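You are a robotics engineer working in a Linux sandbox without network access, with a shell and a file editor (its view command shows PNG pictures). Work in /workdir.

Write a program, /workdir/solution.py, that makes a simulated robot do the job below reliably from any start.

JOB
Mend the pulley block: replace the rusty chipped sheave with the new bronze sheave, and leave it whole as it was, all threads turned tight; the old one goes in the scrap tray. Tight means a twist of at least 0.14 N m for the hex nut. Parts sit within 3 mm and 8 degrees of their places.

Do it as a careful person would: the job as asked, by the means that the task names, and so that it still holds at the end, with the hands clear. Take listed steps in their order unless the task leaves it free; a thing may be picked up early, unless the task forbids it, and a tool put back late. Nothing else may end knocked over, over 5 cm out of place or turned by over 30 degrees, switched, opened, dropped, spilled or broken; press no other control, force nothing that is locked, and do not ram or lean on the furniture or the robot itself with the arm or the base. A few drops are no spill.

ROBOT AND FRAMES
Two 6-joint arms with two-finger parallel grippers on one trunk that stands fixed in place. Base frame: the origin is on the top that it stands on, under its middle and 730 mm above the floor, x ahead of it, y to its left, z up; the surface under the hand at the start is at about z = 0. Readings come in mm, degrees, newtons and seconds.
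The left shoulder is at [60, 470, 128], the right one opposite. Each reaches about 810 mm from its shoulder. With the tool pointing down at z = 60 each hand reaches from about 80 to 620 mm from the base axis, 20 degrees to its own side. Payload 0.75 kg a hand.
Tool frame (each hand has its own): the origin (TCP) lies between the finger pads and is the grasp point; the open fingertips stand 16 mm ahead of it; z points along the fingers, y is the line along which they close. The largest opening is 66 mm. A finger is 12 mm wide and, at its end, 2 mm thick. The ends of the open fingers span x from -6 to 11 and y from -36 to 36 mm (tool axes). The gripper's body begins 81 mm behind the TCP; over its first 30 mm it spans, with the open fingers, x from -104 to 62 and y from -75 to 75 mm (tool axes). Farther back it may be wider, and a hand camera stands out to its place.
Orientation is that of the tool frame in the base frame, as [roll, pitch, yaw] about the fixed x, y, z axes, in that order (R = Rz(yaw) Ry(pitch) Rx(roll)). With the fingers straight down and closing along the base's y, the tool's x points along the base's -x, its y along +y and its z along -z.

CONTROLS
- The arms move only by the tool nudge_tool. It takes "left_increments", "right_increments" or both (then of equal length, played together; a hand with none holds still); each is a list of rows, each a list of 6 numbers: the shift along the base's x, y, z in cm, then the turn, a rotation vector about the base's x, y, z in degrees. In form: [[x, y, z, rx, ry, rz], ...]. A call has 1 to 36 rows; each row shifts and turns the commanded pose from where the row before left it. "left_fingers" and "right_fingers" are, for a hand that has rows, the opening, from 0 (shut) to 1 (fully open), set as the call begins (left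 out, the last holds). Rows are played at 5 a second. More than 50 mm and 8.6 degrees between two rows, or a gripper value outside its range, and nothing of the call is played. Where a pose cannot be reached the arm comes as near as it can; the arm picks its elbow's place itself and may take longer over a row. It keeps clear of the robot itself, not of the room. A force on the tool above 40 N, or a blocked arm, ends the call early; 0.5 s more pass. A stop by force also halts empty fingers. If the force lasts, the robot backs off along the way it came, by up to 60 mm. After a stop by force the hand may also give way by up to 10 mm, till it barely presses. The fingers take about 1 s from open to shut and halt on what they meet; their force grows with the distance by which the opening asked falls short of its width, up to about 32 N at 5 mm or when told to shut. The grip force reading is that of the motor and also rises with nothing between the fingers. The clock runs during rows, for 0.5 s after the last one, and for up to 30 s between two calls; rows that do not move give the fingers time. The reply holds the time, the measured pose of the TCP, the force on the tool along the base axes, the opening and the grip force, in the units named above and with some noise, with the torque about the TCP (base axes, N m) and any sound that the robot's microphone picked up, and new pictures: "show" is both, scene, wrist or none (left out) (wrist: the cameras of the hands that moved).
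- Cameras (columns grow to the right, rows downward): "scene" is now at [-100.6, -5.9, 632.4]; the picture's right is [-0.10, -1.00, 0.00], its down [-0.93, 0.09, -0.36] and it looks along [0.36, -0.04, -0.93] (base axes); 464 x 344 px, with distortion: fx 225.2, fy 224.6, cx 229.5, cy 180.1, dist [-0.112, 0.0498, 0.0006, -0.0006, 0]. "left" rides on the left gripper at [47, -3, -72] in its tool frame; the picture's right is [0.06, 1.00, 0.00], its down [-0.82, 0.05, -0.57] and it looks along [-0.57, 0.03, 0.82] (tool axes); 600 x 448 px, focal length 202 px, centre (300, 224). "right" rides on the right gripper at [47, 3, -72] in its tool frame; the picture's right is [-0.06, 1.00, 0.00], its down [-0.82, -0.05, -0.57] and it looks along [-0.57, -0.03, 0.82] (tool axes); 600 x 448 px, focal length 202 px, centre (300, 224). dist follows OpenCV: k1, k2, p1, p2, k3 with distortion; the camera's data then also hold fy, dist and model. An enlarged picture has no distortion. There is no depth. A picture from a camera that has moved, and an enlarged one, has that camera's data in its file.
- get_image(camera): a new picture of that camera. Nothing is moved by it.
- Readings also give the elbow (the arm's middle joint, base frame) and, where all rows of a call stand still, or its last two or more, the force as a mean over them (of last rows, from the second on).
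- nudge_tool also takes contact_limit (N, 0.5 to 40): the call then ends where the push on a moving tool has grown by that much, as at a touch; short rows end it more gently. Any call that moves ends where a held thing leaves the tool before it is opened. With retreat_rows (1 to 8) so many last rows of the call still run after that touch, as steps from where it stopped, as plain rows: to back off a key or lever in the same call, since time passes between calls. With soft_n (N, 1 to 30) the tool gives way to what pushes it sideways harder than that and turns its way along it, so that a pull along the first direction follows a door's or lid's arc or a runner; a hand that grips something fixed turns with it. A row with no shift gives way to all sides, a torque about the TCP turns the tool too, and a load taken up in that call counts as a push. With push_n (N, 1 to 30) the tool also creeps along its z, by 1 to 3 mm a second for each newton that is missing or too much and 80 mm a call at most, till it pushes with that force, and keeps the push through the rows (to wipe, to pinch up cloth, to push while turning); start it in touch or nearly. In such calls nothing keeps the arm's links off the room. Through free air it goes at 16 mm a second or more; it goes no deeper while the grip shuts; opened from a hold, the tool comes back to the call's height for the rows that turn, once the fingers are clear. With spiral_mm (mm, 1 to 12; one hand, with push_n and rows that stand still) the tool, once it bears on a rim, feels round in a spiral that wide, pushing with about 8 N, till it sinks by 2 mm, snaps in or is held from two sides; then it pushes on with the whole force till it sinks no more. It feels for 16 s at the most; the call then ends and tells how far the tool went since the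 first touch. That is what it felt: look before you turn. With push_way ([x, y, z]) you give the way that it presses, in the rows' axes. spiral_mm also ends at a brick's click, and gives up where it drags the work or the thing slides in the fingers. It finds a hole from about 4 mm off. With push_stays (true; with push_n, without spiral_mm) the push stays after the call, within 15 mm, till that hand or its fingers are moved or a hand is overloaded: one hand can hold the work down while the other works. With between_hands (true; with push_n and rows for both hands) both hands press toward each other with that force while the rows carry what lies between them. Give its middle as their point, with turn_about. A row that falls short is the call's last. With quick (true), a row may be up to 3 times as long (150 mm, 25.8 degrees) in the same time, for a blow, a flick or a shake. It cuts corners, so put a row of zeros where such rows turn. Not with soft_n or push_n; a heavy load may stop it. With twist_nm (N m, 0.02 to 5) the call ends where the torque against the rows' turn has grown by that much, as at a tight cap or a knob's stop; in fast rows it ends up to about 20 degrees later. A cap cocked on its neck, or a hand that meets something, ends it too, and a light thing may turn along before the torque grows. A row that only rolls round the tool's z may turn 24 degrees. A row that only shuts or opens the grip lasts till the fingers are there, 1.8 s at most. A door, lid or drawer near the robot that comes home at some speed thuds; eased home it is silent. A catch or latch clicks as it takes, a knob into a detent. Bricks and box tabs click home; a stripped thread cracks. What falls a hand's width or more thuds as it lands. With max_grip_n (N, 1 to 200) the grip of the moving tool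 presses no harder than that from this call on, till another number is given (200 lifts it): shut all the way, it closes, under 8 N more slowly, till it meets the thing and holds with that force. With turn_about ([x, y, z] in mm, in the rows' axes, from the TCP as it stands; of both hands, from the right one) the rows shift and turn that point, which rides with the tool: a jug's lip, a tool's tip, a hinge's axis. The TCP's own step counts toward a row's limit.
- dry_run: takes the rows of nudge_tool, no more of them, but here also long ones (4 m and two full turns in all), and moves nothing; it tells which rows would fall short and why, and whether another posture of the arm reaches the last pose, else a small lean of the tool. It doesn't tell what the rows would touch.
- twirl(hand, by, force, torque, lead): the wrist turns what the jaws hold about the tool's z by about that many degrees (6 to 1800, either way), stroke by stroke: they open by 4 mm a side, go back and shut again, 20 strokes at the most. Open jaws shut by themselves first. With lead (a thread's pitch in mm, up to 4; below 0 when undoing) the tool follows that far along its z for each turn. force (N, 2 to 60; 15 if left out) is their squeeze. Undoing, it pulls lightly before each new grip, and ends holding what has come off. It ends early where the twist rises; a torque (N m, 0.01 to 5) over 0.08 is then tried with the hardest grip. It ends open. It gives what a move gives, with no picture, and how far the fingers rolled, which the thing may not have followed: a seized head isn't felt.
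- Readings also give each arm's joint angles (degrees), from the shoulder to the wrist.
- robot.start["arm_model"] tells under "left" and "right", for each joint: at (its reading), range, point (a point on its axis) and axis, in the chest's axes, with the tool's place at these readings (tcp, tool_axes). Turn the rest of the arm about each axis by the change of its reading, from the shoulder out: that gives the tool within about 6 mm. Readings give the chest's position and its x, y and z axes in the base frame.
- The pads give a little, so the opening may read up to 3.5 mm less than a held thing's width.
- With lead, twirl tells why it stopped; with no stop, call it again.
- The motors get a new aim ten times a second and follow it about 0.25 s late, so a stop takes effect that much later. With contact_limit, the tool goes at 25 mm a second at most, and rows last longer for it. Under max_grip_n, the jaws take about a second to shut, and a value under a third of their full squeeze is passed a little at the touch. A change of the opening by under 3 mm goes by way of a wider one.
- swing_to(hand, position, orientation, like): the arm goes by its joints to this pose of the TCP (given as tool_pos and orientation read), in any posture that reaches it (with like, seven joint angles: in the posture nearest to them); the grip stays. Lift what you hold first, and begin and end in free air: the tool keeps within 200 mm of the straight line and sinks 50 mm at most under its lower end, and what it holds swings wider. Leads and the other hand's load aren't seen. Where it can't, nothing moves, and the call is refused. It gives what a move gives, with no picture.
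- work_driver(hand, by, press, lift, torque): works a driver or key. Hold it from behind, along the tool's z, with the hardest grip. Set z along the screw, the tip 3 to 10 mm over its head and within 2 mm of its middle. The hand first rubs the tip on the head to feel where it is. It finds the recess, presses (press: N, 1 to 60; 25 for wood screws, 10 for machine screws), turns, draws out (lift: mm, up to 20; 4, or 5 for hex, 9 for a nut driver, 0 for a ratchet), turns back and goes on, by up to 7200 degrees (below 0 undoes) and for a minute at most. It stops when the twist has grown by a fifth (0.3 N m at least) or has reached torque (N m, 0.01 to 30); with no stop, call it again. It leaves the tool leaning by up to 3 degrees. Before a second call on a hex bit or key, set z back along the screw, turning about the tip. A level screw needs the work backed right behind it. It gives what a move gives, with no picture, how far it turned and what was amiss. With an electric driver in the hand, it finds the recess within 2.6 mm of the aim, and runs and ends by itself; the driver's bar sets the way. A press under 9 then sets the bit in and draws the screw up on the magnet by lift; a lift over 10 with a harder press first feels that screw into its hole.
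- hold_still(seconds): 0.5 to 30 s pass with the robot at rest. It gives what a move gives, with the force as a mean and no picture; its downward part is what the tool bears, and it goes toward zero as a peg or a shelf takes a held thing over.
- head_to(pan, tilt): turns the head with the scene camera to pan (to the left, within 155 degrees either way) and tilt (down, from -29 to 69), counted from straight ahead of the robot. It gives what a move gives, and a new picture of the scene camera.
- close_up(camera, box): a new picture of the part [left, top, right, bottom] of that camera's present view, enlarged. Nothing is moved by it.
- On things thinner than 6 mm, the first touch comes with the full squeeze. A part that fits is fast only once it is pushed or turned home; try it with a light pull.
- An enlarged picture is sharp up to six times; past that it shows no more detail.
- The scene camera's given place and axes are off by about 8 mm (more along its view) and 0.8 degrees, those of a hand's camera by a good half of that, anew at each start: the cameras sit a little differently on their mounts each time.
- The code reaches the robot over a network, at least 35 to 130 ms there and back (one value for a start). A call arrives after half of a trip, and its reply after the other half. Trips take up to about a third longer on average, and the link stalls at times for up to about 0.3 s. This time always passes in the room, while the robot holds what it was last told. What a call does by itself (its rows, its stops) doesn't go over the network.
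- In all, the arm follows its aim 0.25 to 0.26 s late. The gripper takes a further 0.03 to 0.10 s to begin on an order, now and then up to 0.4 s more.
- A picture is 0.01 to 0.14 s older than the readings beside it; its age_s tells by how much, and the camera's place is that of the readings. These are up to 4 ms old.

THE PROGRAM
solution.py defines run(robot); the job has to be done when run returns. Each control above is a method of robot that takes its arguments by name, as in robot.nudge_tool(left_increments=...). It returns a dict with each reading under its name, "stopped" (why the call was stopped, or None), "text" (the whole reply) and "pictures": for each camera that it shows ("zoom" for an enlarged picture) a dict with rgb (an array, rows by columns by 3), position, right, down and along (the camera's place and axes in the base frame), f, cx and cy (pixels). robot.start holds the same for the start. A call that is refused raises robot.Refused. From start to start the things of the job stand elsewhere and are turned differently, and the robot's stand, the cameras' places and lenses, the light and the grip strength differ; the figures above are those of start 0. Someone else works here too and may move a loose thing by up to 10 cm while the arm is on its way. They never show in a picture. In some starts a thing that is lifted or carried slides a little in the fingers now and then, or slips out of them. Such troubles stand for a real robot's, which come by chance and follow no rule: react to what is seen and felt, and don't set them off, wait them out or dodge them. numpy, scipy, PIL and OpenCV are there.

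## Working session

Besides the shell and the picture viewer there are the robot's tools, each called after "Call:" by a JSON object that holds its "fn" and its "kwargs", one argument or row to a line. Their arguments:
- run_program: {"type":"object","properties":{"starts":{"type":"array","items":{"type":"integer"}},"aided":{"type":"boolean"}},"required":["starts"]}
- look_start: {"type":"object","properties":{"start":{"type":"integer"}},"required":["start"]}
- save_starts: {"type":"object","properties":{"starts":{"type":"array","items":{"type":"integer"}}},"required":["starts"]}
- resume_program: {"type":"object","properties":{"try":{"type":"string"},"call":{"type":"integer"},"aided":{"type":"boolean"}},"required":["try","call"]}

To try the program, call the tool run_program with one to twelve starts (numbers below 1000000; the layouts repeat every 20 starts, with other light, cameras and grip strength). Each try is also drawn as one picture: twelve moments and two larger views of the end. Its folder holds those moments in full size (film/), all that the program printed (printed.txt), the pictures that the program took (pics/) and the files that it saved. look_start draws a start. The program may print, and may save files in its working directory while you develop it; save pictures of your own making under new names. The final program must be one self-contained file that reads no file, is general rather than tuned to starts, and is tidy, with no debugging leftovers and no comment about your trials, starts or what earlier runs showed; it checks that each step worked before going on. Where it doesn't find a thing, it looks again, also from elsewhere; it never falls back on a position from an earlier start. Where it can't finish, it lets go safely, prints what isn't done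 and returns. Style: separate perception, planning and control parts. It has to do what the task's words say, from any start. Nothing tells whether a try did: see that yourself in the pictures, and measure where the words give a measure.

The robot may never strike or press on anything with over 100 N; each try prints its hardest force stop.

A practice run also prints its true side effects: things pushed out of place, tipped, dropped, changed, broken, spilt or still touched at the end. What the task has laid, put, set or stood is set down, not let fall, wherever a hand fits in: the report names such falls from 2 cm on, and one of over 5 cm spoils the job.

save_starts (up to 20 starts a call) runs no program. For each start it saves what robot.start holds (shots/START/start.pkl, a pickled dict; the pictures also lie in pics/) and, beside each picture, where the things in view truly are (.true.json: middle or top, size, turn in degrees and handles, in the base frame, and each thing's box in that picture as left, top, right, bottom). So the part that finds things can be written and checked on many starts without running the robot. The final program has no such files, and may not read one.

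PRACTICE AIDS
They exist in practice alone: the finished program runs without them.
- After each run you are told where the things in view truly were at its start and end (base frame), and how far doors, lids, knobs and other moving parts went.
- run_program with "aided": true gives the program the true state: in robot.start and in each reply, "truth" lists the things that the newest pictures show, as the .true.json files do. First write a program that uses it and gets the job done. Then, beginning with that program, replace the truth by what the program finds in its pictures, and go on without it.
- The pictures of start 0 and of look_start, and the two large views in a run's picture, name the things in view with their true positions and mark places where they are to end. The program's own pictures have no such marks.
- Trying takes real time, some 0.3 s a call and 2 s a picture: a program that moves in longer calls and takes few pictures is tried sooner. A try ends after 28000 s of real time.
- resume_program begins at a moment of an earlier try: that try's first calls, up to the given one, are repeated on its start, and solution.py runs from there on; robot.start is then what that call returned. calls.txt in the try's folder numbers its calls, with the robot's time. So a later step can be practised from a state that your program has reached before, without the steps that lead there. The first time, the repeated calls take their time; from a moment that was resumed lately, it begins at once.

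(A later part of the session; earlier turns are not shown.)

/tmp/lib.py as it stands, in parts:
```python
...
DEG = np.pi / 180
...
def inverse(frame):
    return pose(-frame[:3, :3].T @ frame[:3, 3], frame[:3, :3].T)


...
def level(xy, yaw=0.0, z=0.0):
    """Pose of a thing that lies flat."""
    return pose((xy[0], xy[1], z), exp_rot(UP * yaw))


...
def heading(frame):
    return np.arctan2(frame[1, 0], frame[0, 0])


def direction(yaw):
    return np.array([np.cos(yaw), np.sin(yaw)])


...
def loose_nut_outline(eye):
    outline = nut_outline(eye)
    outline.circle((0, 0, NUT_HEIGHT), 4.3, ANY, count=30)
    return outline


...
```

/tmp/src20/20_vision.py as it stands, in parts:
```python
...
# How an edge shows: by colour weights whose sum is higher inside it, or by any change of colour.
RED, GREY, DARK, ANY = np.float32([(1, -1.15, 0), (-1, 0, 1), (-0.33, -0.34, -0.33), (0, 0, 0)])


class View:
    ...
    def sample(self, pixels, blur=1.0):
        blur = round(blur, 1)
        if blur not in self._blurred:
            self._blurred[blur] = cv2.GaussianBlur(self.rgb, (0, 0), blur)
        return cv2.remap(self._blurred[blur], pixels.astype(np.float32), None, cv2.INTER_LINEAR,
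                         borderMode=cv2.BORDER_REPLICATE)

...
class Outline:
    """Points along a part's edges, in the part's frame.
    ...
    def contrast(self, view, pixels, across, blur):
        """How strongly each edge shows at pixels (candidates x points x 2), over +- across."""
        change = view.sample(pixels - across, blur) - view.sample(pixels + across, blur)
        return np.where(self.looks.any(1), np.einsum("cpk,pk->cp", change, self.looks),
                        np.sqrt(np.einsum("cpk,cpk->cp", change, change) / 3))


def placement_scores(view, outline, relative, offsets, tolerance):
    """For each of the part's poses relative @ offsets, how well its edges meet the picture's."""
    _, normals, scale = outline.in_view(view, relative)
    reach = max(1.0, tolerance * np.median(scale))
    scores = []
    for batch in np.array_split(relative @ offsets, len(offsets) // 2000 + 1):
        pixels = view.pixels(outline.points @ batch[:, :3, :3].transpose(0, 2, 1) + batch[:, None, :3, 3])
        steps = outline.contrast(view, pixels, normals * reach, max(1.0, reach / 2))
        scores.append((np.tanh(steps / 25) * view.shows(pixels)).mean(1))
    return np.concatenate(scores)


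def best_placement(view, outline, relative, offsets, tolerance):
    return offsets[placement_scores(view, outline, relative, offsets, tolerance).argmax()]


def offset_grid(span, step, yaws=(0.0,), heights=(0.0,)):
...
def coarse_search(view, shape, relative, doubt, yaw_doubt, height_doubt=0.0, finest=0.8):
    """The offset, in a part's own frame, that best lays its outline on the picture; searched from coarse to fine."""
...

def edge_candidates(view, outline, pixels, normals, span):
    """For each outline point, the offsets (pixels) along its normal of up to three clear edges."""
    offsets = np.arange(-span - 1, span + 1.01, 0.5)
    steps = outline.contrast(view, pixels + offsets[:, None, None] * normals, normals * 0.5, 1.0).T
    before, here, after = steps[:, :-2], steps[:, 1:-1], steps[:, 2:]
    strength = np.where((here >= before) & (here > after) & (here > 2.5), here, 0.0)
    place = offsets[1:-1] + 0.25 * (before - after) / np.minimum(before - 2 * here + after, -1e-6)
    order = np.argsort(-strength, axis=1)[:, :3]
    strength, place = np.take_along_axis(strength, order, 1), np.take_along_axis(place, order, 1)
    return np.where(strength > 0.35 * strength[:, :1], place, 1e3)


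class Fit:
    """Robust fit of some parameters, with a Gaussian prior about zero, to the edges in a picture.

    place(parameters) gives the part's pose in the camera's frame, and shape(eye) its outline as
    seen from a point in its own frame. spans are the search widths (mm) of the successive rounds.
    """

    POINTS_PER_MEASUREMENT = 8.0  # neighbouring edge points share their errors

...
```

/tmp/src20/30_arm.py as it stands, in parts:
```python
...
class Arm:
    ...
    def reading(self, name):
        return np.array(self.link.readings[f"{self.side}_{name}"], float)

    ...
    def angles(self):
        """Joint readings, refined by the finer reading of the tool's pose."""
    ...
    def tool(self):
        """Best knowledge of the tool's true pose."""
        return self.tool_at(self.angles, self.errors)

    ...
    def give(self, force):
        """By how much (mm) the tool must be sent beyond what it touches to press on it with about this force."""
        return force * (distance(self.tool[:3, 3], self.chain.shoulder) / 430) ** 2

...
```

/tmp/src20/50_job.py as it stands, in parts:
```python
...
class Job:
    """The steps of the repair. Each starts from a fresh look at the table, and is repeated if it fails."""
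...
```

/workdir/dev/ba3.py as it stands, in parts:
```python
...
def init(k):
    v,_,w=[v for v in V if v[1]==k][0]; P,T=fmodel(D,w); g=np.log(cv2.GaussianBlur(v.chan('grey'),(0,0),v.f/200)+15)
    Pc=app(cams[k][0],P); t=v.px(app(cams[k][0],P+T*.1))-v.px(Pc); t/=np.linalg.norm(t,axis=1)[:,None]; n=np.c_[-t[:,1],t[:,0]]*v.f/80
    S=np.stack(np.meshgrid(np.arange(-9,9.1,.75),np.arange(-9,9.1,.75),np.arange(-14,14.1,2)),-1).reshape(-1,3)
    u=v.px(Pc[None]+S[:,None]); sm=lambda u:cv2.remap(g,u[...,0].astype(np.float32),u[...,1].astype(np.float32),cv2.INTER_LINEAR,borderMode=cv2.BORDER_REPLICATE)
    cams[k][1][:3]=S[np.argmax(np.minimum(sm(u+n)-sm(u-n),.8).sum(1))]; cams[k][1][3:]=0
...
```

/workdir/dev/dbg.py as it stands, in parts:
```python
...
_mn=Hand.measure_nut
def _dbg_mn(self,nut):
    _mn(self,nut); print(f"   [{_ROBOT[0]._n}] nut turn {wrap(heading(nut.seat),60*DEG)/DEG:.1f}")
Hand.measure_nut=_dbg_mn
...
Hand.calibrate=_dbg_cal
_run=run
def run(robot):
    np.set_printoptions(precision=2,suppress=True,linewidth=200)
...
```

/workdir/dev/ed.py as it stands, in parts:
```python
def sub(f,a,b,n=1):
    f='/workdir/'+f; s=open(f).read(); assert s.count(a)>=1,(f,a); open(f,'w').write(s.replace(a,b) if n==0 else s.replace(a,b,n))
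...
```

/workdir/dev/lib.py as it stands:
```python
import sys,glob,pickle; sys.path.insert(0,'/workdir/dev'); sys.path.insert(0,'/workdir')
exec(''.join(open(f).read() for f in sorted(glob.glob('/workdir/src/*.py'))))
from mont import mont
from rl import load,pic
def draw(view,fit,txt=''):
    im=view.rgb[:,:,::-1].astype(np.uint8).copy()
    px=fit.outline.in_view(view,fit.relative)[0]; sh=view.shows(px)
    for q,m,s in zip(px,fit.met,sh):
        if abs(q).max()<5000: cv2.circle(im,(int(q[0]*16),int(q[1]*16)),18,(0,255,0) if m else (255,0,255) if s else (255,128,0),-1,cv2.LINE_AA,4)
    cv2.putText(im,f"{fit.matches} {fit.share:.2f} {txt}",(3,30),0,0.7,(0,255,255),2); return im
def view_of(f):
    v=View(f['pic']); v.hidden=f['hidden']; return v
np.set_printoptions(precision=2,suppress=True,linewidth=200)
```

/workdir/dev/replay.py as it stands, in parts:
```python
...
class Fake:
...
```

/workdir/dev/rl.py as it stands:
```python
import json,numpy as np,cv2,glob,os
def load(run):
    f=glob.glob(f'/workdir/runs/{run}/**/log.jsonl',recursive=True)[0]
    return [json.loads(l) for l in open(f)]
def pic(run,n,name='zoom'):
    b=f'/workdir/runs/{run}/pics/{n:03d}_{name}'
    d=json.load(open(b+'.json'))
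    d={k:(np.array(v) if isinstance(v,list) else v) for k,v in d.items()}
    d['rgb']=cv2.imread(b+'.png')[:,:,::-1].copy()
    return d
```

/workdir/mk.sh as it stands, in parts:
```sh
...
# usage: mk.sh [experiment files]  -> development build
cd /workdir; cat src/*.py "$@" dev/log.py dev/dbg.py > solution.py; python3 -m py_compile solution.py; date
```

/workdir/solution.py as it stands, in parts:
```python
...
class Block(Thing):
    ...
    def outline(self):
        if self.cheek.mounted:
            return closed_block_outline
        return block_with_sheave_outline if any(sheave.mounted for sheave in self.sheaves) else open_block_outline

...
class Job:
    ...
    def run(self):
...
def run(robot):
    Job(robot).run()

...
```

```bash
cd /workdir && cat > /tmp/t3.py <<'E'
import sys; sys.path.insert(0,'/workdir/dev')
import lib
from lib import *
import time
F=pickle.load(open('/tmp/loose.pkl','rb'))
absent={('31',398),('31',399),('31',406),('32',299),('32',300),('32',307),('35',292),('35',293),('35',300)}
# reference poses for the hard ones
for f in F:
    f['absent']=(f['run'][-2:],f['n']) in absent
    if f['run'][-2:]=='31' and f['n'] in (412,413,424,425,436,437,448,449):
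        v=view_of(f); rel=f['rel']
        o=loose_nut_outline(inverse(rel)[:3,3]); offs=offset_grid(4,0.25,np.arange(-30,30,3)*DEG)
        p=best_placement(v,o,rel,offs,0.1)
        fit=Fit(v,loose_nut_outline,lambda x: rel@level(x[:2],x[3],x[2]),np.diag([9,9,1,1.])**2,np.r_[p[:3,3],heading(p)],(0.6,0.6,0.4))
        f['rel']=fit.relative; f['hard']=True; print(fit.share)
pickle.dump(F,open('/tmp/loose2.pkl','wb'))
E
python3 /tmp/t3.py
cat > /tmp/t4.py <<'E'
import sys; sys.path.insert(0,'/workdir/dev')
import lib
from lib import *
import time
F=pickle.load(open('/tmp/loose2.pkl','rb'))
F=[f for f in F if f['share']<0.86 and f['rel'][2,3]<300]
CH=[1.0]; TH=[2.5]; SAT=[25]
def contrast(self, view, pixels, across, blur):
    change = view.sample(pixels - across, blur) - view.sample(pixels + across, blur)
    lum=change.mean(-1,keepdims=True); c=lum+CH[0]*(change-lum)
    return np.where(self.looks.any(1), np.einsum("cpk,pk->cp", change, self.looks), np.sqrt(np.einsum("cpk,cpk->cp", c, c) / 3))
Outline.contrast=contrast
import inspect
src=open('/workdir/src/20_vision.py').read()
a=src.index('def edge_candidates'); b=src.index('class Fit')
lib.TH=TH; lib.SAT=SAT
exec(src[a:b].replace('here > 2.5','here > TH[0]'),lib.__dict__)
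a=src.index('def placement_scores'); b=src.index('def best_placement')
exec(src[a:b].replace('steps / 25','steps / SAT[0]'),lib.__dict__)
def trial(f,v,shift,finest):
    rel=f['rel']@level(shift[:2],shift[2])
    found=coarse_search(v,loose_nut_outline,rel,4.0,30*DEG,0,finest=finest)
    fit=Fit(v,loose_nut_outline,lambda x: rel@level(x[:2],x[3],x[2]),np.diag([30,30,.5,1.])**2,np.r_[found[:3,3],heading(found)],(1.5,1.0,0.6,0.6))
    return fit.share,np.linalg.norm((inverse(f['rel'])@fit.relative)[:2,3]),fit.matches
V=[view_of(f) for f in F]
print(len(F))
for ch,th,sat in [(1,2.5,25),(1,1.5,25),(2,1.5,25),(3,1.5,25),(3,2,25),(3,2.5,25),(4,2,25),(4,2.5,25),(3,2,10),(4,2,10),(1,1.5,8)]:
    CH[0]=ch;TH[0]=th;SAT[0]=sat
    rng=np.random.default_rng(0); T=[];H=[];N=[]
    for f,v in zip(F,V):
        r=trial(f,v,np.r_[rng.uniform(-2,2,2),rng.uniform(-.5,.5)],4/7)
        (N if f['absent'] else H if f.get('hard') else T).append(r)
        a=rng.uniform(0,6.28); r=trial(f,v,np.r_[16*direction(a),0],4/7)
        if r[2]>=30 : N.append(r)
    T,H,N=map(np.array,(T,H,N))
    print(ch,th,sat,'true min',np.sort(T[:,0])[:3],'maxdist',T[:,1].max().round(2),'| hard',H[:,0],(H[:,1]<.4).sum(),'| false',np.sort(N[:,0])[-4:],flush=True)
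E
python3 /tmp/t4.py
```

```text
0.63
0.61
0.58
0.64
0.59
0.61
0.59
0.59
39
1 2.5 25 true min [0.69 0.72 0.76] maxdist 0.06 | hard [0.36 0.61 0.58 0.63 0.58 0.61 0.27 0.59] 6 | false [0.   0.   0.   0.09]
1 1.5 25 true min [0.81 0.88 0.92] maxdist 0.04 | hard [0.5  0.8  0.8  0.8  0.74 0.83 0.33 0.8 ] 6 | false [0.03 0.08 0.16 0.2 ]
2 1.5 25 true min [0.93 0.94 0.96] maxdist 0.04 | hard [0.95 0.96 0.92 0.92 0.93 0.94 0.95 0.93] 8 | false [0.05 0.07 0.18 0.2 ]
3 1.5 25 true min [0.94 0.97 0.97] maxdist 0.04 | hard [0.98 0.96 0.97 0.94 0.98 0.96 0.98 0.98] 8 | false [0.08 0.2  0.23 0.34]
3 2 25 true min [0.92 0.92 0.95] maxdist 0.05 | hard [0.95 0.96 0.92 0.91 0.91 0.95 0.94 0.94] 8 | false [0.   0.01 0.06 0.17]
3 2.5 25 true min [0.84 0.85 0.85] maxdist 0.04 | hard [0.91 0.91 0.83 0.85 0.8  0.88 0.86 0.84] 8 | false [0.   0.   0.02 0.06]
4 2 25 true min [0.93 0.95 0.96] maxdist 0.06 | hard [0.97 0.97 0.96 0.95 0.98 0.97 0.97 0.99] 8 | false [0.   0.03 0.11 0.17]
4 2.5 25 true min [0.9  0.91 0.93] maxdist 0.05 | hard [0.95 0.96 0.89 0.9  0.9  0.97 0.95 0.93] 8 | false [0.   0.   0.03 0.12]
3 2 10 true min [0.92 0.92 0.95] maxdist 0.04 | hard [0.95 0.96 0.92 0.91 0.91 0.95 0.94 0.94] 8 | false [0.   0.04 0.06 0.14]
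4 2 10 true min [0.93 0.95 0.96] maxdist 0.05 | hard [0.97 0.96 0.96 0.95 0.98 0.97 0.97 0.99] 8 | false [0.02 0.14 0.17 0.3 ]
1 1.5 8 true min [0.81 0.88 0.92] maxdist 0.04 | hard [0.82 0.79 0.53 0.8  0.45 0.83 0.79 0.8 ] 6 | false [0.02 0.06 0.21 0.24]
```

```bash
cd /workdir && cat > /tmp/t5.py <<'E'
import sys; sys.path.insert(0,'/workdir/dev')
from replay import *
import numpy as np, collections
def compare(run):
    src=open(f'/workdir/runs/{run}/solution.py').read().split('\nclass Logged')[0]
    G={}; exec(src,G); out=[]; F=Fake(run); init=G['Fit'].__init__; old=G['Outline'].contrast
    def new(self, view, pixels, across, blur):
        change = view.sample(pixels - across, blur) - view.sample(pixels + across, blur)
        lum=change.mean(-1,keepdims=True); c=lum+3*(change-lum)
        return np.where(self.looks.any(1), np.einsum("cpk,pk->cp", change, self.looks), np.sqrt(np.einsum("cpk,cpk->cp", c, c) / 3))
    def hook(self,view,shape,*a,**k):
        G['Outline'].contrast=new; init(self,view,shape,*a,**k); s,r,g=self.share,self.relative,self.good
        G['Outline'].contrast=old; init(self,view,shape,*a,**k)
        top=np.array([0,0,self.outline.points[:,2].max(),1])
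        out.append((run[-2:],F._n,getattr(shape,'__name__','?'),r[2,3]>300,self.share,s,self.good,g,(G['inverse'](self.relative)@r@top-top)[:3]))
    G['Fit'].__init__=hook
    with contextlib.redirect_stdout(io.StringIO()):
        try: G['run'](F)
        except (End,Exception) as e: pass
    return out
out=[]
for s in sys.argv[2:]: out+=compare('020_start'+s)
pickle.dump(out,open(sys.argv[1],'wb'))
E
(timeout 560 python3 /tmp/t5.py /tmp/c1.pkl 21 22 25 26 30 31 &  timeout 560 python3 /tmp/t5.py /tmp/c2.pkl 32 33 34 35 36 38; wait)
cat > /tmp/t6.py <<'E'
import pickle,numpy as np,collections
np.set_printoptions(precision=2,suppress=True,linewidth=200)
o=pickle.load(open('/tmp/c1.pkl','rb'))+pickle.load(open('/tmp/c2.pkl','rb'))
by=collections.defaultdict(list)
for r in o: by[r[2],bool(r[3])].append(r)
for k,v in by.items():
    g=[r for r in v if r[6]]; b=[r for r in v if not r[6]]
    d=np.array([r[8] for r in g]).reshape(-1,3)
    print(k,len(g),'old',np.percentile([r[4] for r in g],[0,10,50]),'new',np.percentile([r[5] for r in g],[0,10,50]),'dxy',np.percentile(np.hypot(d[:,0],d[:,1]),[50,95,100]),'dz',np.percentile(d[:,2],[0,5,50,95,100]))
    print('      bad',len(b),'->good',[(r[0],r[1],round(float(r[4]),2),round(float(r[5]),2)) for r in b if r[7]][:12],' good->bad',[(r[0],r[1],round(float(r[4]),2),round(float(r[5]),2)) for r in g if not r[7]][:12])
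E
python3 /tmp/t6.py
```

```text
('<lambda>', False) 48 old [0.86 0.95 0.99] new [0.86 0.95 0.99] dxy [0. 0. 0.] dz [-0. -0. -0.  0.  0.]
      bad 0 ->good []  good->bad []
('closed_block_outline', True) 78 old [0.68 0.72 0.89] new [0.68 0.72 0.9 ] dxy [0.07 0.62 1.42] dz [-2.03 -0.85 -0.05  0.22  1.38]
      bad 45 ->good []  good->bad []
('closed_block_outline', False) 593 old [0.69 0.8  0.92] new [0.69 0.81 0.92] dxy [0.01 0.05 0.17] dz [-0.1  -0.05  0.    0.03  0.19]
      bad 0 ->good []  good->bad []
('nut_outline', False) 318 old [0.74 0.89 0.99] new [0.81 0.93 1.  ] dxy [0.   0.01 0.06] dz [-0.13 -0.02  0.    0.02  0.07]
      bad 0 ->good []  good->bad []
('loose_nut_outline', False) 254 old [0.68 0.83 0.97] new [0.38 0.95 1.  ] dxy [0.01 0.05 7.24] dz [-7.33 -0.06 -0.    0.07  8.75]
      bad 118 ->good [('31', 424, 0.58, 0.83), ('31', 436, 0.58, 0.8), ('31', 448, 0.59, 0.86)]  good->bad [('21', 152, 0.99, 0.4), ('30', 308, 0.91, 0.38), ('31', 291, 0.97, 0.42), ('33', 297, 0.95, 0.43), ('34', 144, 0.97, 0.59), ('36', 423, 0.81, 0.43), ('38', 414, 1.0, 0.49)]
('cheek_outline', False) 183 old [0.83 0.86 0.89] new [0.84 0.86 0.9 ] dxy [0.02 0.07 0.43] dz [-0.06 -0.03 -0.    0.03  0.07]
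      bad 0 ->good []  good->bad []
('block_with_sheave_outline', True) 26 old [0.89 0.91 0.94] new [0.91 0.93 0.95] dxy [0.11 0.34 0.46] dz [-0.83 -0.51 -0.11  0.22  0.43]
      bad 0 ->good []  good->bad []
('tray_outline', True) 41 old [0.65 0.72 0.8 ] new [0.65 0.72 0.8 ] dxy [0. 0. 0.] dz [-0. -0. -0.  0.  0.]
      bad 13 ->good []  good->bad []
('block_with_sheave_outline', False) 60 old [0.59 0.9  0.95] new [0.61 0.93 0.97] dxy [0.02 0.05 0.25] dz [-0.05 -0.03 -0.    0.05  0.6 ]
      bad 0 ->good []  good->bad []
('sheave_outline', False) 296 old [0.7  0.87 0.94] new [0.75 0.92 0.96] dxy [0.02 0.2  1.09] dz [-1.26 -0.15 -0.    0.3   3.25]
      bad 4 ->good []  good->bad []
('tray_outline', False) 48 old [0.7  0.74 0.96] new [0.7  0.74 0.96] dxy [0. 0. 0.] dz [-0. -0. -0.  0.  0.]
      bad 0 ->good []  good->bad []
('open_block_outline', True) 32 old [0.85 0.9  0.93] new [0.87 0.91 0.94] dxy [0.12 0.41 0.45] dz [-0.72 -0.55 -0.05  0.35  0.43]
      bad 0 ->good []  good->bad []
('sheave_outline', True) 32 old [0.83 0.88 0.93] new [0.87 0.9  0.96] dxy [1.9  5.89 8.33] dz [-13.93 -10.61   0.91   6.59  10.89]
      bad 2 ->good []  good->bad []
('open_block_outline', False) 36 old [0.93 0.95 0.99] new [0.94 0.96 0.99] dxy [0.02 0.06 0.07] dz [-0.09 -0.05  0.    0.06  0.16]
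      bad 0 ->good []  good->bad []
('cheek_outline', True) 12 old [0.75 0.81 0.9 ] new [0.78 0.81 0.91] dxy [0.09 0.29 0.29] dz [-0.64 -0.43  0.03  0.29  0.46]
      bad 0 ->good []  good->bad []
('stud_outline', False) 60 old [0.73 0.88 0.95] new [0.53 0.9  0.95] dxy [0.   0.06 0.49] dz [-0. -0. -0.  0.  0.]
      bad 180 ->good []  good->bad [('32', 323, 0.81, 0.53)]
('loose_nut_outline', True) 30 old [0.76 0.87 0.94] new [0.88 0.94 0.98] dxy [0.28 0.92 1.67] dz [-1.48 -1.04  0.48  1.97  3.08]
      bad 3 ->good []  good->bad []
```

```bash
cd /workdir && cat dev/stat.py dev/why.sh dev/ed.py dev/lint.py; ls runs | tail -30; ls runs | grep start17; df -h . | tail -1; du -sh runs
```

```text
import sys,glob,re,collections,numpy as np
S=collections.defaultdict(list)
for pat in sys.argv[1:]:
  for f in sorted(glob.glob(f'/workdir/runs/{pat}/out.txt')):
    import json
    cam={}
    for l in open(f.replace('out.txt','log.jsonl')):
        e=json.loads(l)
        if e['call']=='close_up': cam[e['n']]='scene' if e['kw']['camera']=='scene' else 'hand'
    L=open(f).read().split('\n'); best={}
    for i,l in enumerate(L):
        m=re.match(r'\s+\[(\d+)\] fit (\S+) n=(\d+) share=(\S+)',l)
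        if m:
            k=(int(m[1]),m[2]); kind=cam.get(int(m[1]),'?')+(' grip' if '] grip' in L[i+1] or 'shifted' in L[i+1] else '')
            if k not in best or float(m[4])>best[k][1]: best[k]=(kind,float(m[4]))
    for (n,sh),(kind,v) in best.items(): S[sh,kind].append(v)
for k,v in sorted(S.items()): print(k,len(v),np.histogram(v,[0,.4,.5,.55,.6,.65,.7,.75,.8,.9,1.01])[0])
print('bins <.4 .4 .5 .55 .6 .65 .7 .75 .8 .9')
#!/bin/bash
# why.sh run_start [before] [after]
echo "=== $1"; grep -v ^goal /workdir/runs/$1/out.txt | grep -B${2:-14} -A${3:-5} -E "^While|^Trace" | sed -E 's/ +/ /g; s/\[ /[/g; s/ \]/]/g; s/(\.[0-9]{2})[0-9]+/\1/g; s/_outline//' | cut -c1-170
def sub(f,a,b,n=1):
    f='/workdir/'+f; s=open(f).read(); assert s.count(a)>=1,(f,a); open(f,'w').write(s.replace(a,b) if n==0 else s.replace(a,b,n))
def cut(f,a,b,new):
    f='/workdir/'+f; s=open(f).read(); i=s.index(a); j=s.index(b,i+1) if b else len(s); open(f,'w').write(s[:i]+new+s[j:])
import ast,glob,builtins,sys,pickle,symtable
src=''.join(open(f).read() for f in sorted(glob.glob('/workdir/src/*.py')))
g={}; exec(src,g); tree=ast.parse(src)
def walk(t):
    for s in t.get_symbols():
        if s.is_global() and s.is_referenced() and s.get_name() not in g and not hasattr(builtins,s.get_name()): print('undefined',t.get_name(),s.get_name())
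        if t.get_type()=='function' and s.is_local() and not s.is_referenced() and not s.is_parameter() and not s.get_name().startswith(('_','.')) and not any(s.get_name() in c.get_identifiers() for c in t.get_children()): print('unused local',t.get_name(),s.get_name())
    for c in t.get_children(): walk(c)
walk(symtable.symtable(src,'s','exec'))
defined=set(); used=set(); names=set()
for n in ast.walk(tree):
    if isinstance(n,(ast.FunctionDef,ast.ClassDef)): defined.add(n.name)
    if isinstance(n,ast.Attribute): (defined if isinstance(n.ctx,ast.Store) else used).add(n.attr)
    if isinstance(n,ast.Name) and isinstance(n.ctx,ast.Load): names.add(n.id)
    if isinstance(n,(ast.ClassDef,ast.Module)):
        for b in n.body:
            if isinstance(b,ast.Assign):
                for t in ast.walk(b):
                    if isinstance(t,ast.Name) and isinstance(t.ctx,ast.Store): defined.add(t.id)
import numpy as np,cv2
from scipy.spatial.transform import Rotation
lib=set(dir(np))|set(dir(np.zeros(1)))|set(dir(cv2))|set(dir(np.linalg))|set(dir(Rotation))|set(dir([]))|set(dir({}))|set(dir(''))|set(dir(set()))
print('unknown attrs',sorted(used-defined-lib)); print('never used',sorted(defined-used-names-{'__init__'}))
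print('long lines',[(i+1,len(l)) for i,l in enumerate(src.split('\n')) if len(l)>120].__len__())
class R:
    start=pickle.load(open('/workdir/shots/0/start.pkl','rb')); Refused=ValueError
j=g['Job'](R); print('constructed',[s[0] for s in j.steps()])
017_start8
018_start10
018_start14
018_start20
018_start21
018_start22
018_start23
018_start24
018_start25
018_start26
018_start27
018_start28
018_start29
019_start15
019_start21
019_start25
019_start26
019_start28
020_start21
020_start22
020_start25
020_start26
020_start30
020_start31
020_start32
020_start33
020_start34
020_start35
020_start36
020_start38
006_start17
016_start17
/dev/vda        252G  6.7G   75G   9% /
3.5G	runs
```

```bash
cd /workdir && cat > /tmp/e.py <<'E'
from ed import *
import re
sub('src/20_vision.py','''        return np.where(self.looks.any(1), np.einsum("cpk,pk->cp", change, self.looks),
                        np.sqrt(np.einsum("cpk,cpk->cp", change, change) / 3))''','''        stressed = change @ HUE_STRESS
        return np.where(self.looks.any(1), np.einsum("cpk,pk->cp", change, self.looks),
                        np.sqrt(np.einsum("cpk,cpk->cp", stressed, stressed) / 3))''')
sub('src/20_vision.py','''(0, 0, 0)])
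''','''(0, 0, 0)])
HUE_STRESS = np.float32(3 * np.eye(3) - 2 / 3)  # a change of hue counts thrice as much as one of shade
''')
for f in 'src/30_arm.py','src/40_hand.py','src/50_job.py':
    s=open(f).read()
    s=re.sub(r' *print\("(goal|entered|slid|lift|stroke|recentre|pull|STEP)".*\n','',s); open(f,'w').write(s)
sub('dev/dbg.py','_run=run\n','''def _wrap(cls,name,before,after):
    fn=getattr(cls,name)
    def w(self,*a,**k):
        b=before(self,*a); r=fn(self,*a,**k); print(f"   [{_ROBOT[0]._n}] {name}",*after(self,b,r,*a)); return r
    setattr(cls,name,w)
_wrap(Hand,'stroke',lambda s,*a:0,lambda s,b,r,nut,*a:(r,round(nut.lift,2),s.arm.tool[2,3].round(1),round(s.arm.angles[5]/DEG,1),round(s.arm.twist,3),s.arm.opening))
_wrap(Hand,'comes_away',lambda s:s.arm.tool[2,3],lambda s,b,r:(r,round(s.arm.tool[2,3]-b,1),'of',round(s.arm.give(6.0)+2,1)))
_wrap(Arm,'sink',lambda s,*a:s.tool[2,3],lambda s,b,r,d,*a:(r,round(d,1),'went',round(b-s.tool[2,3],1),s.reading('wrist_force')))
_wrap(Hand,'let_go',lambda s:(s.held.name,(s.arm.tool@s.grip)[:3,3]),lambda s,b,r:b)
_ch=Job.clear_hands
def _dbg_ch(self):
    _ch(self); print("STEP",_STEP[0],self.link.readings["clock"])
Job.clear_hands=_dbg_ch
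_STEP=['']; _at=Job.attempt
def _dbg_at(self,name,*a):
    _STEP[0]=name; return _at(self,name,*a)
Job.attempt=_dbg_at
_run=run
''')
sub('dev/dbg.py','''    _mn(self,nut); print(f"   [{_ROBOT[0]._n}] nut turn''','''    b=nut.lift; _mn(self,nut); print(f"   [{_ROBOT[0]._n}] nut lift {b:.2f} -> {nut.lift:.2f} turn''')
E
PYTHONPATH=$PYTHONPATH:dev python3 /tmp/e.py; grep -n "print(" src/*.py; python3 dev/lint.py; ./mk.sh; dev/why.sh 016_start17 8 6 | head -70
```

```text
src/50_job.py:110:                print(f"While trying to {name}: {trouble}.")
src/50_job.py:120:        print("Not done: " + "; ".join(name for name, _, _ in steps) + "." if steps else "The pulley block is mended.")
unused local roll_range angles
unknown attrs ['Refused', 'jac', 'x']
never used ['twist']
long lines 12
constructed ['take off the first nut', 'take off the second nut', 'take off the upper cheek', 'put the rusty sheave in the scrap tray', 'put on the bronze sheave', 'put on the upper cheek', 'screw the first nut tight', 'screw the second nut tight']
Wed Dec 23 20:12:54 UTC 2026
=== 016_start17
 [142] look pulley block at [163.4 -72.4] 76.7 moved [0.1 -0.3] -0.0 tool z 50.9 tilt 0.2
 [144] r move to [164.5 -69.6 86.4] err [1.2 2.1 -1.4] [0.1 0. -0.1] F [2.7 8.5 -2.6] w 23.8 
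 [145] fit cheek n=267 share=0.95
 [145] fit cheek n=267 share=0.95
 [145] fit cheek n=268 share=0.95
 [145] grip upper cheek [2.8 -0. 22.5] lean [0.4 -0.1] changed [-0.1 -0. -0.1] [-0.2 -0.2 -0.]
 [146] nudge_tool t=241.6: stopped in row 9 (right hand): the held thing left the tool
 [147] r move to [336.6 -85.1 62.5] err [-53.9 9.2 2.6] [-0.5 0.3 -0.3] F [-3.4 -5.9 -2.2] w 0.0 STOP
While trying to take off the upper cheek: the right arm was stopped on its way.
 [150] r move to [283. -75. 80.] err [0.3 0.5 -3.3] [-0.2 0.1 0.] F [1.1 2. -0.8] w 30.0 
 [151] r move to [283.3 -74.5 80.] err [0.4 -0.4 -2.4] [-0.2 -0. 0.] F [1.4 1.8 -0.2] w 30.0 
 [152] r move to [300. -390. 220.] err [1.8 -0.8 0.8] [0. -0. -0.1] F [0.8 1.4 -0.7] w 30.0 
STEP take off the upper cheek 250.4
 [154] fit block_with_sheave n=250 share=0.97
 [155] fit cheek n=281 share=0.74
--
STEP put on the upper cheek 339.3
 [220] fit block_with_sheave n=233 share=0.90
 [221] fit cheek n=283 share=0.75
 [222] fit cheek n=291 share=0.77
 [222] survey [('pulley block', (165.0, -71.0, 81)), ('upper cheek', (272.0, -72.0, 79))] missing []
 [223] r move to [272.2 -71.7 88.] err [-2.1 -0.9 2.6] [0.1 -0.1 -0.2] F [-2.2 -3.4 0.3] w 66.0 
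 [224] fit cheek n=195 share=0.53
 [225] fit cheek n=190 share=0.52
While trying to put on the upper cheek: the upper cheek is not where it was.
 [226] r move to [300. -390. 220.] err [1.1 -0.8 1.6] [-0.1 0. 0.1] F [-0.3 1.3 -2.8] w 66.0 
STEP put on the upper cheek 349.3
 [228] fit block_with_sheave n=232 share=0.90
 [229] fit cheek n=280 share=0.74
 [230] fit cheek n=284 share=0.75
 [230] survey [('pulley block', (165.0, -71.0, 81)), ('upper cheek', (272.0, -72.0, 79))] missing []
 [231] r move to [272.4 -71.6 88.] err [-1.9 0.7 1.7] [0.1 -0. 0.1] F [1. 0.5 -0.1] w 66.0 
 [232] fit cheek n=188 share=0.52
 [233] fit cheek n=189 share=0.52
While trying to put on the upper cheek: the upper cheek is not where it was.
 [234] r move to [300. -390. 220.] err [0.5 -0.9 -0.5] [-0.1 -0. 0.1] F [0.3 0.6 -1.9] w 66.0 
STEP put on the upper cheek 359.0
 [236] fit block_with_sheave n=232 share=0.90
 [237] fit cheek n=281 share=0.74
 [238] fit cheek n=287 share=0.76
 [238] survey [('pulley block', (165.0, -71.0, 81)), ('upper cheek', (272.0, -72.0, 79))] missing []
 [239] r move to [272.3 -71.7 88.] err [-1.3 -2.7 -0.] [-0. 0. -0.1] F [-0.6 -2.1 -0.9] w 66.0 
 [240] fit cheek n=187 share=0.51
 [241] fit cheek n=188 share=0.52
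While trying to put on the upper cheek: the upper cheek is not where it was.
 [242] r move to [300. -390. 220.] err [-1.7 0.5 1.6] [0. -0.2 -0.] F [0.8 0.7 1.] w 66.0 
STEP put on the upper cheek 368.5
 [244] fit block_with_sheave n=230 share=0.89
 [245] fit cheek n=282 share=0.75
 [246] fit cheek n=283 share=0.75
 [247] fit cheek n=125 share=0.33
 [248] fit cheek n=119 share=0.31
 [249] fit cheek n=66 share=0.18
 [249] survey [('pulley block', (165.0, -71.0, 81)), ('upper cheek', (272.0, -72.0, 79))] missing []
 [250] r move to [272.3 -71.6 88.] err [1.8 -0.4 2.1] [0.2 -0.1 -0.] F [-0.7 -2.9 -0.6] w 66.0 
 [251] fit cheek n=196 share=0.54
 [252] fit cheek n=195 share=0.53
While trying to put on the upper cheek: the upper cheek is not where it was.
 [253] r move to [300. -390. 220.] err [1. 0.5 -2.6] [-0.2 0.2 -0.1] F [-0.6 0.8 -1.6] w 66.0 
STEP put on the upper cheek 381.8
 [255] fit block_with_sheave n=235 share=0.91
 [256] fit cheek n=282 share=0.75
 [257] fit cheek n=285 share=0.75
 [257] survey [('pulley block', (165.0, -71.0, 81)), ('upper cheek', (272.0, -72.0, 79))] missing []
 [258] r move to [272.2 -71.7 88.] err [0.8 1. -1.8] [0.1 0.2 0.] F [-0.2 -1.3 -0.4] w 66.0 
 [259] fit cheek n=190 share=0.52
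 [260] fit cheek n=192 share=0.53
While trying to put on the upper cheek: the upper cheek is not where it was.
 [261] r move to [300. -390. 220.] err [3. 0.1 -1.1] [-0.1 -0.1 -0.] F [2.7 2. 1.6] w 66.0 
```

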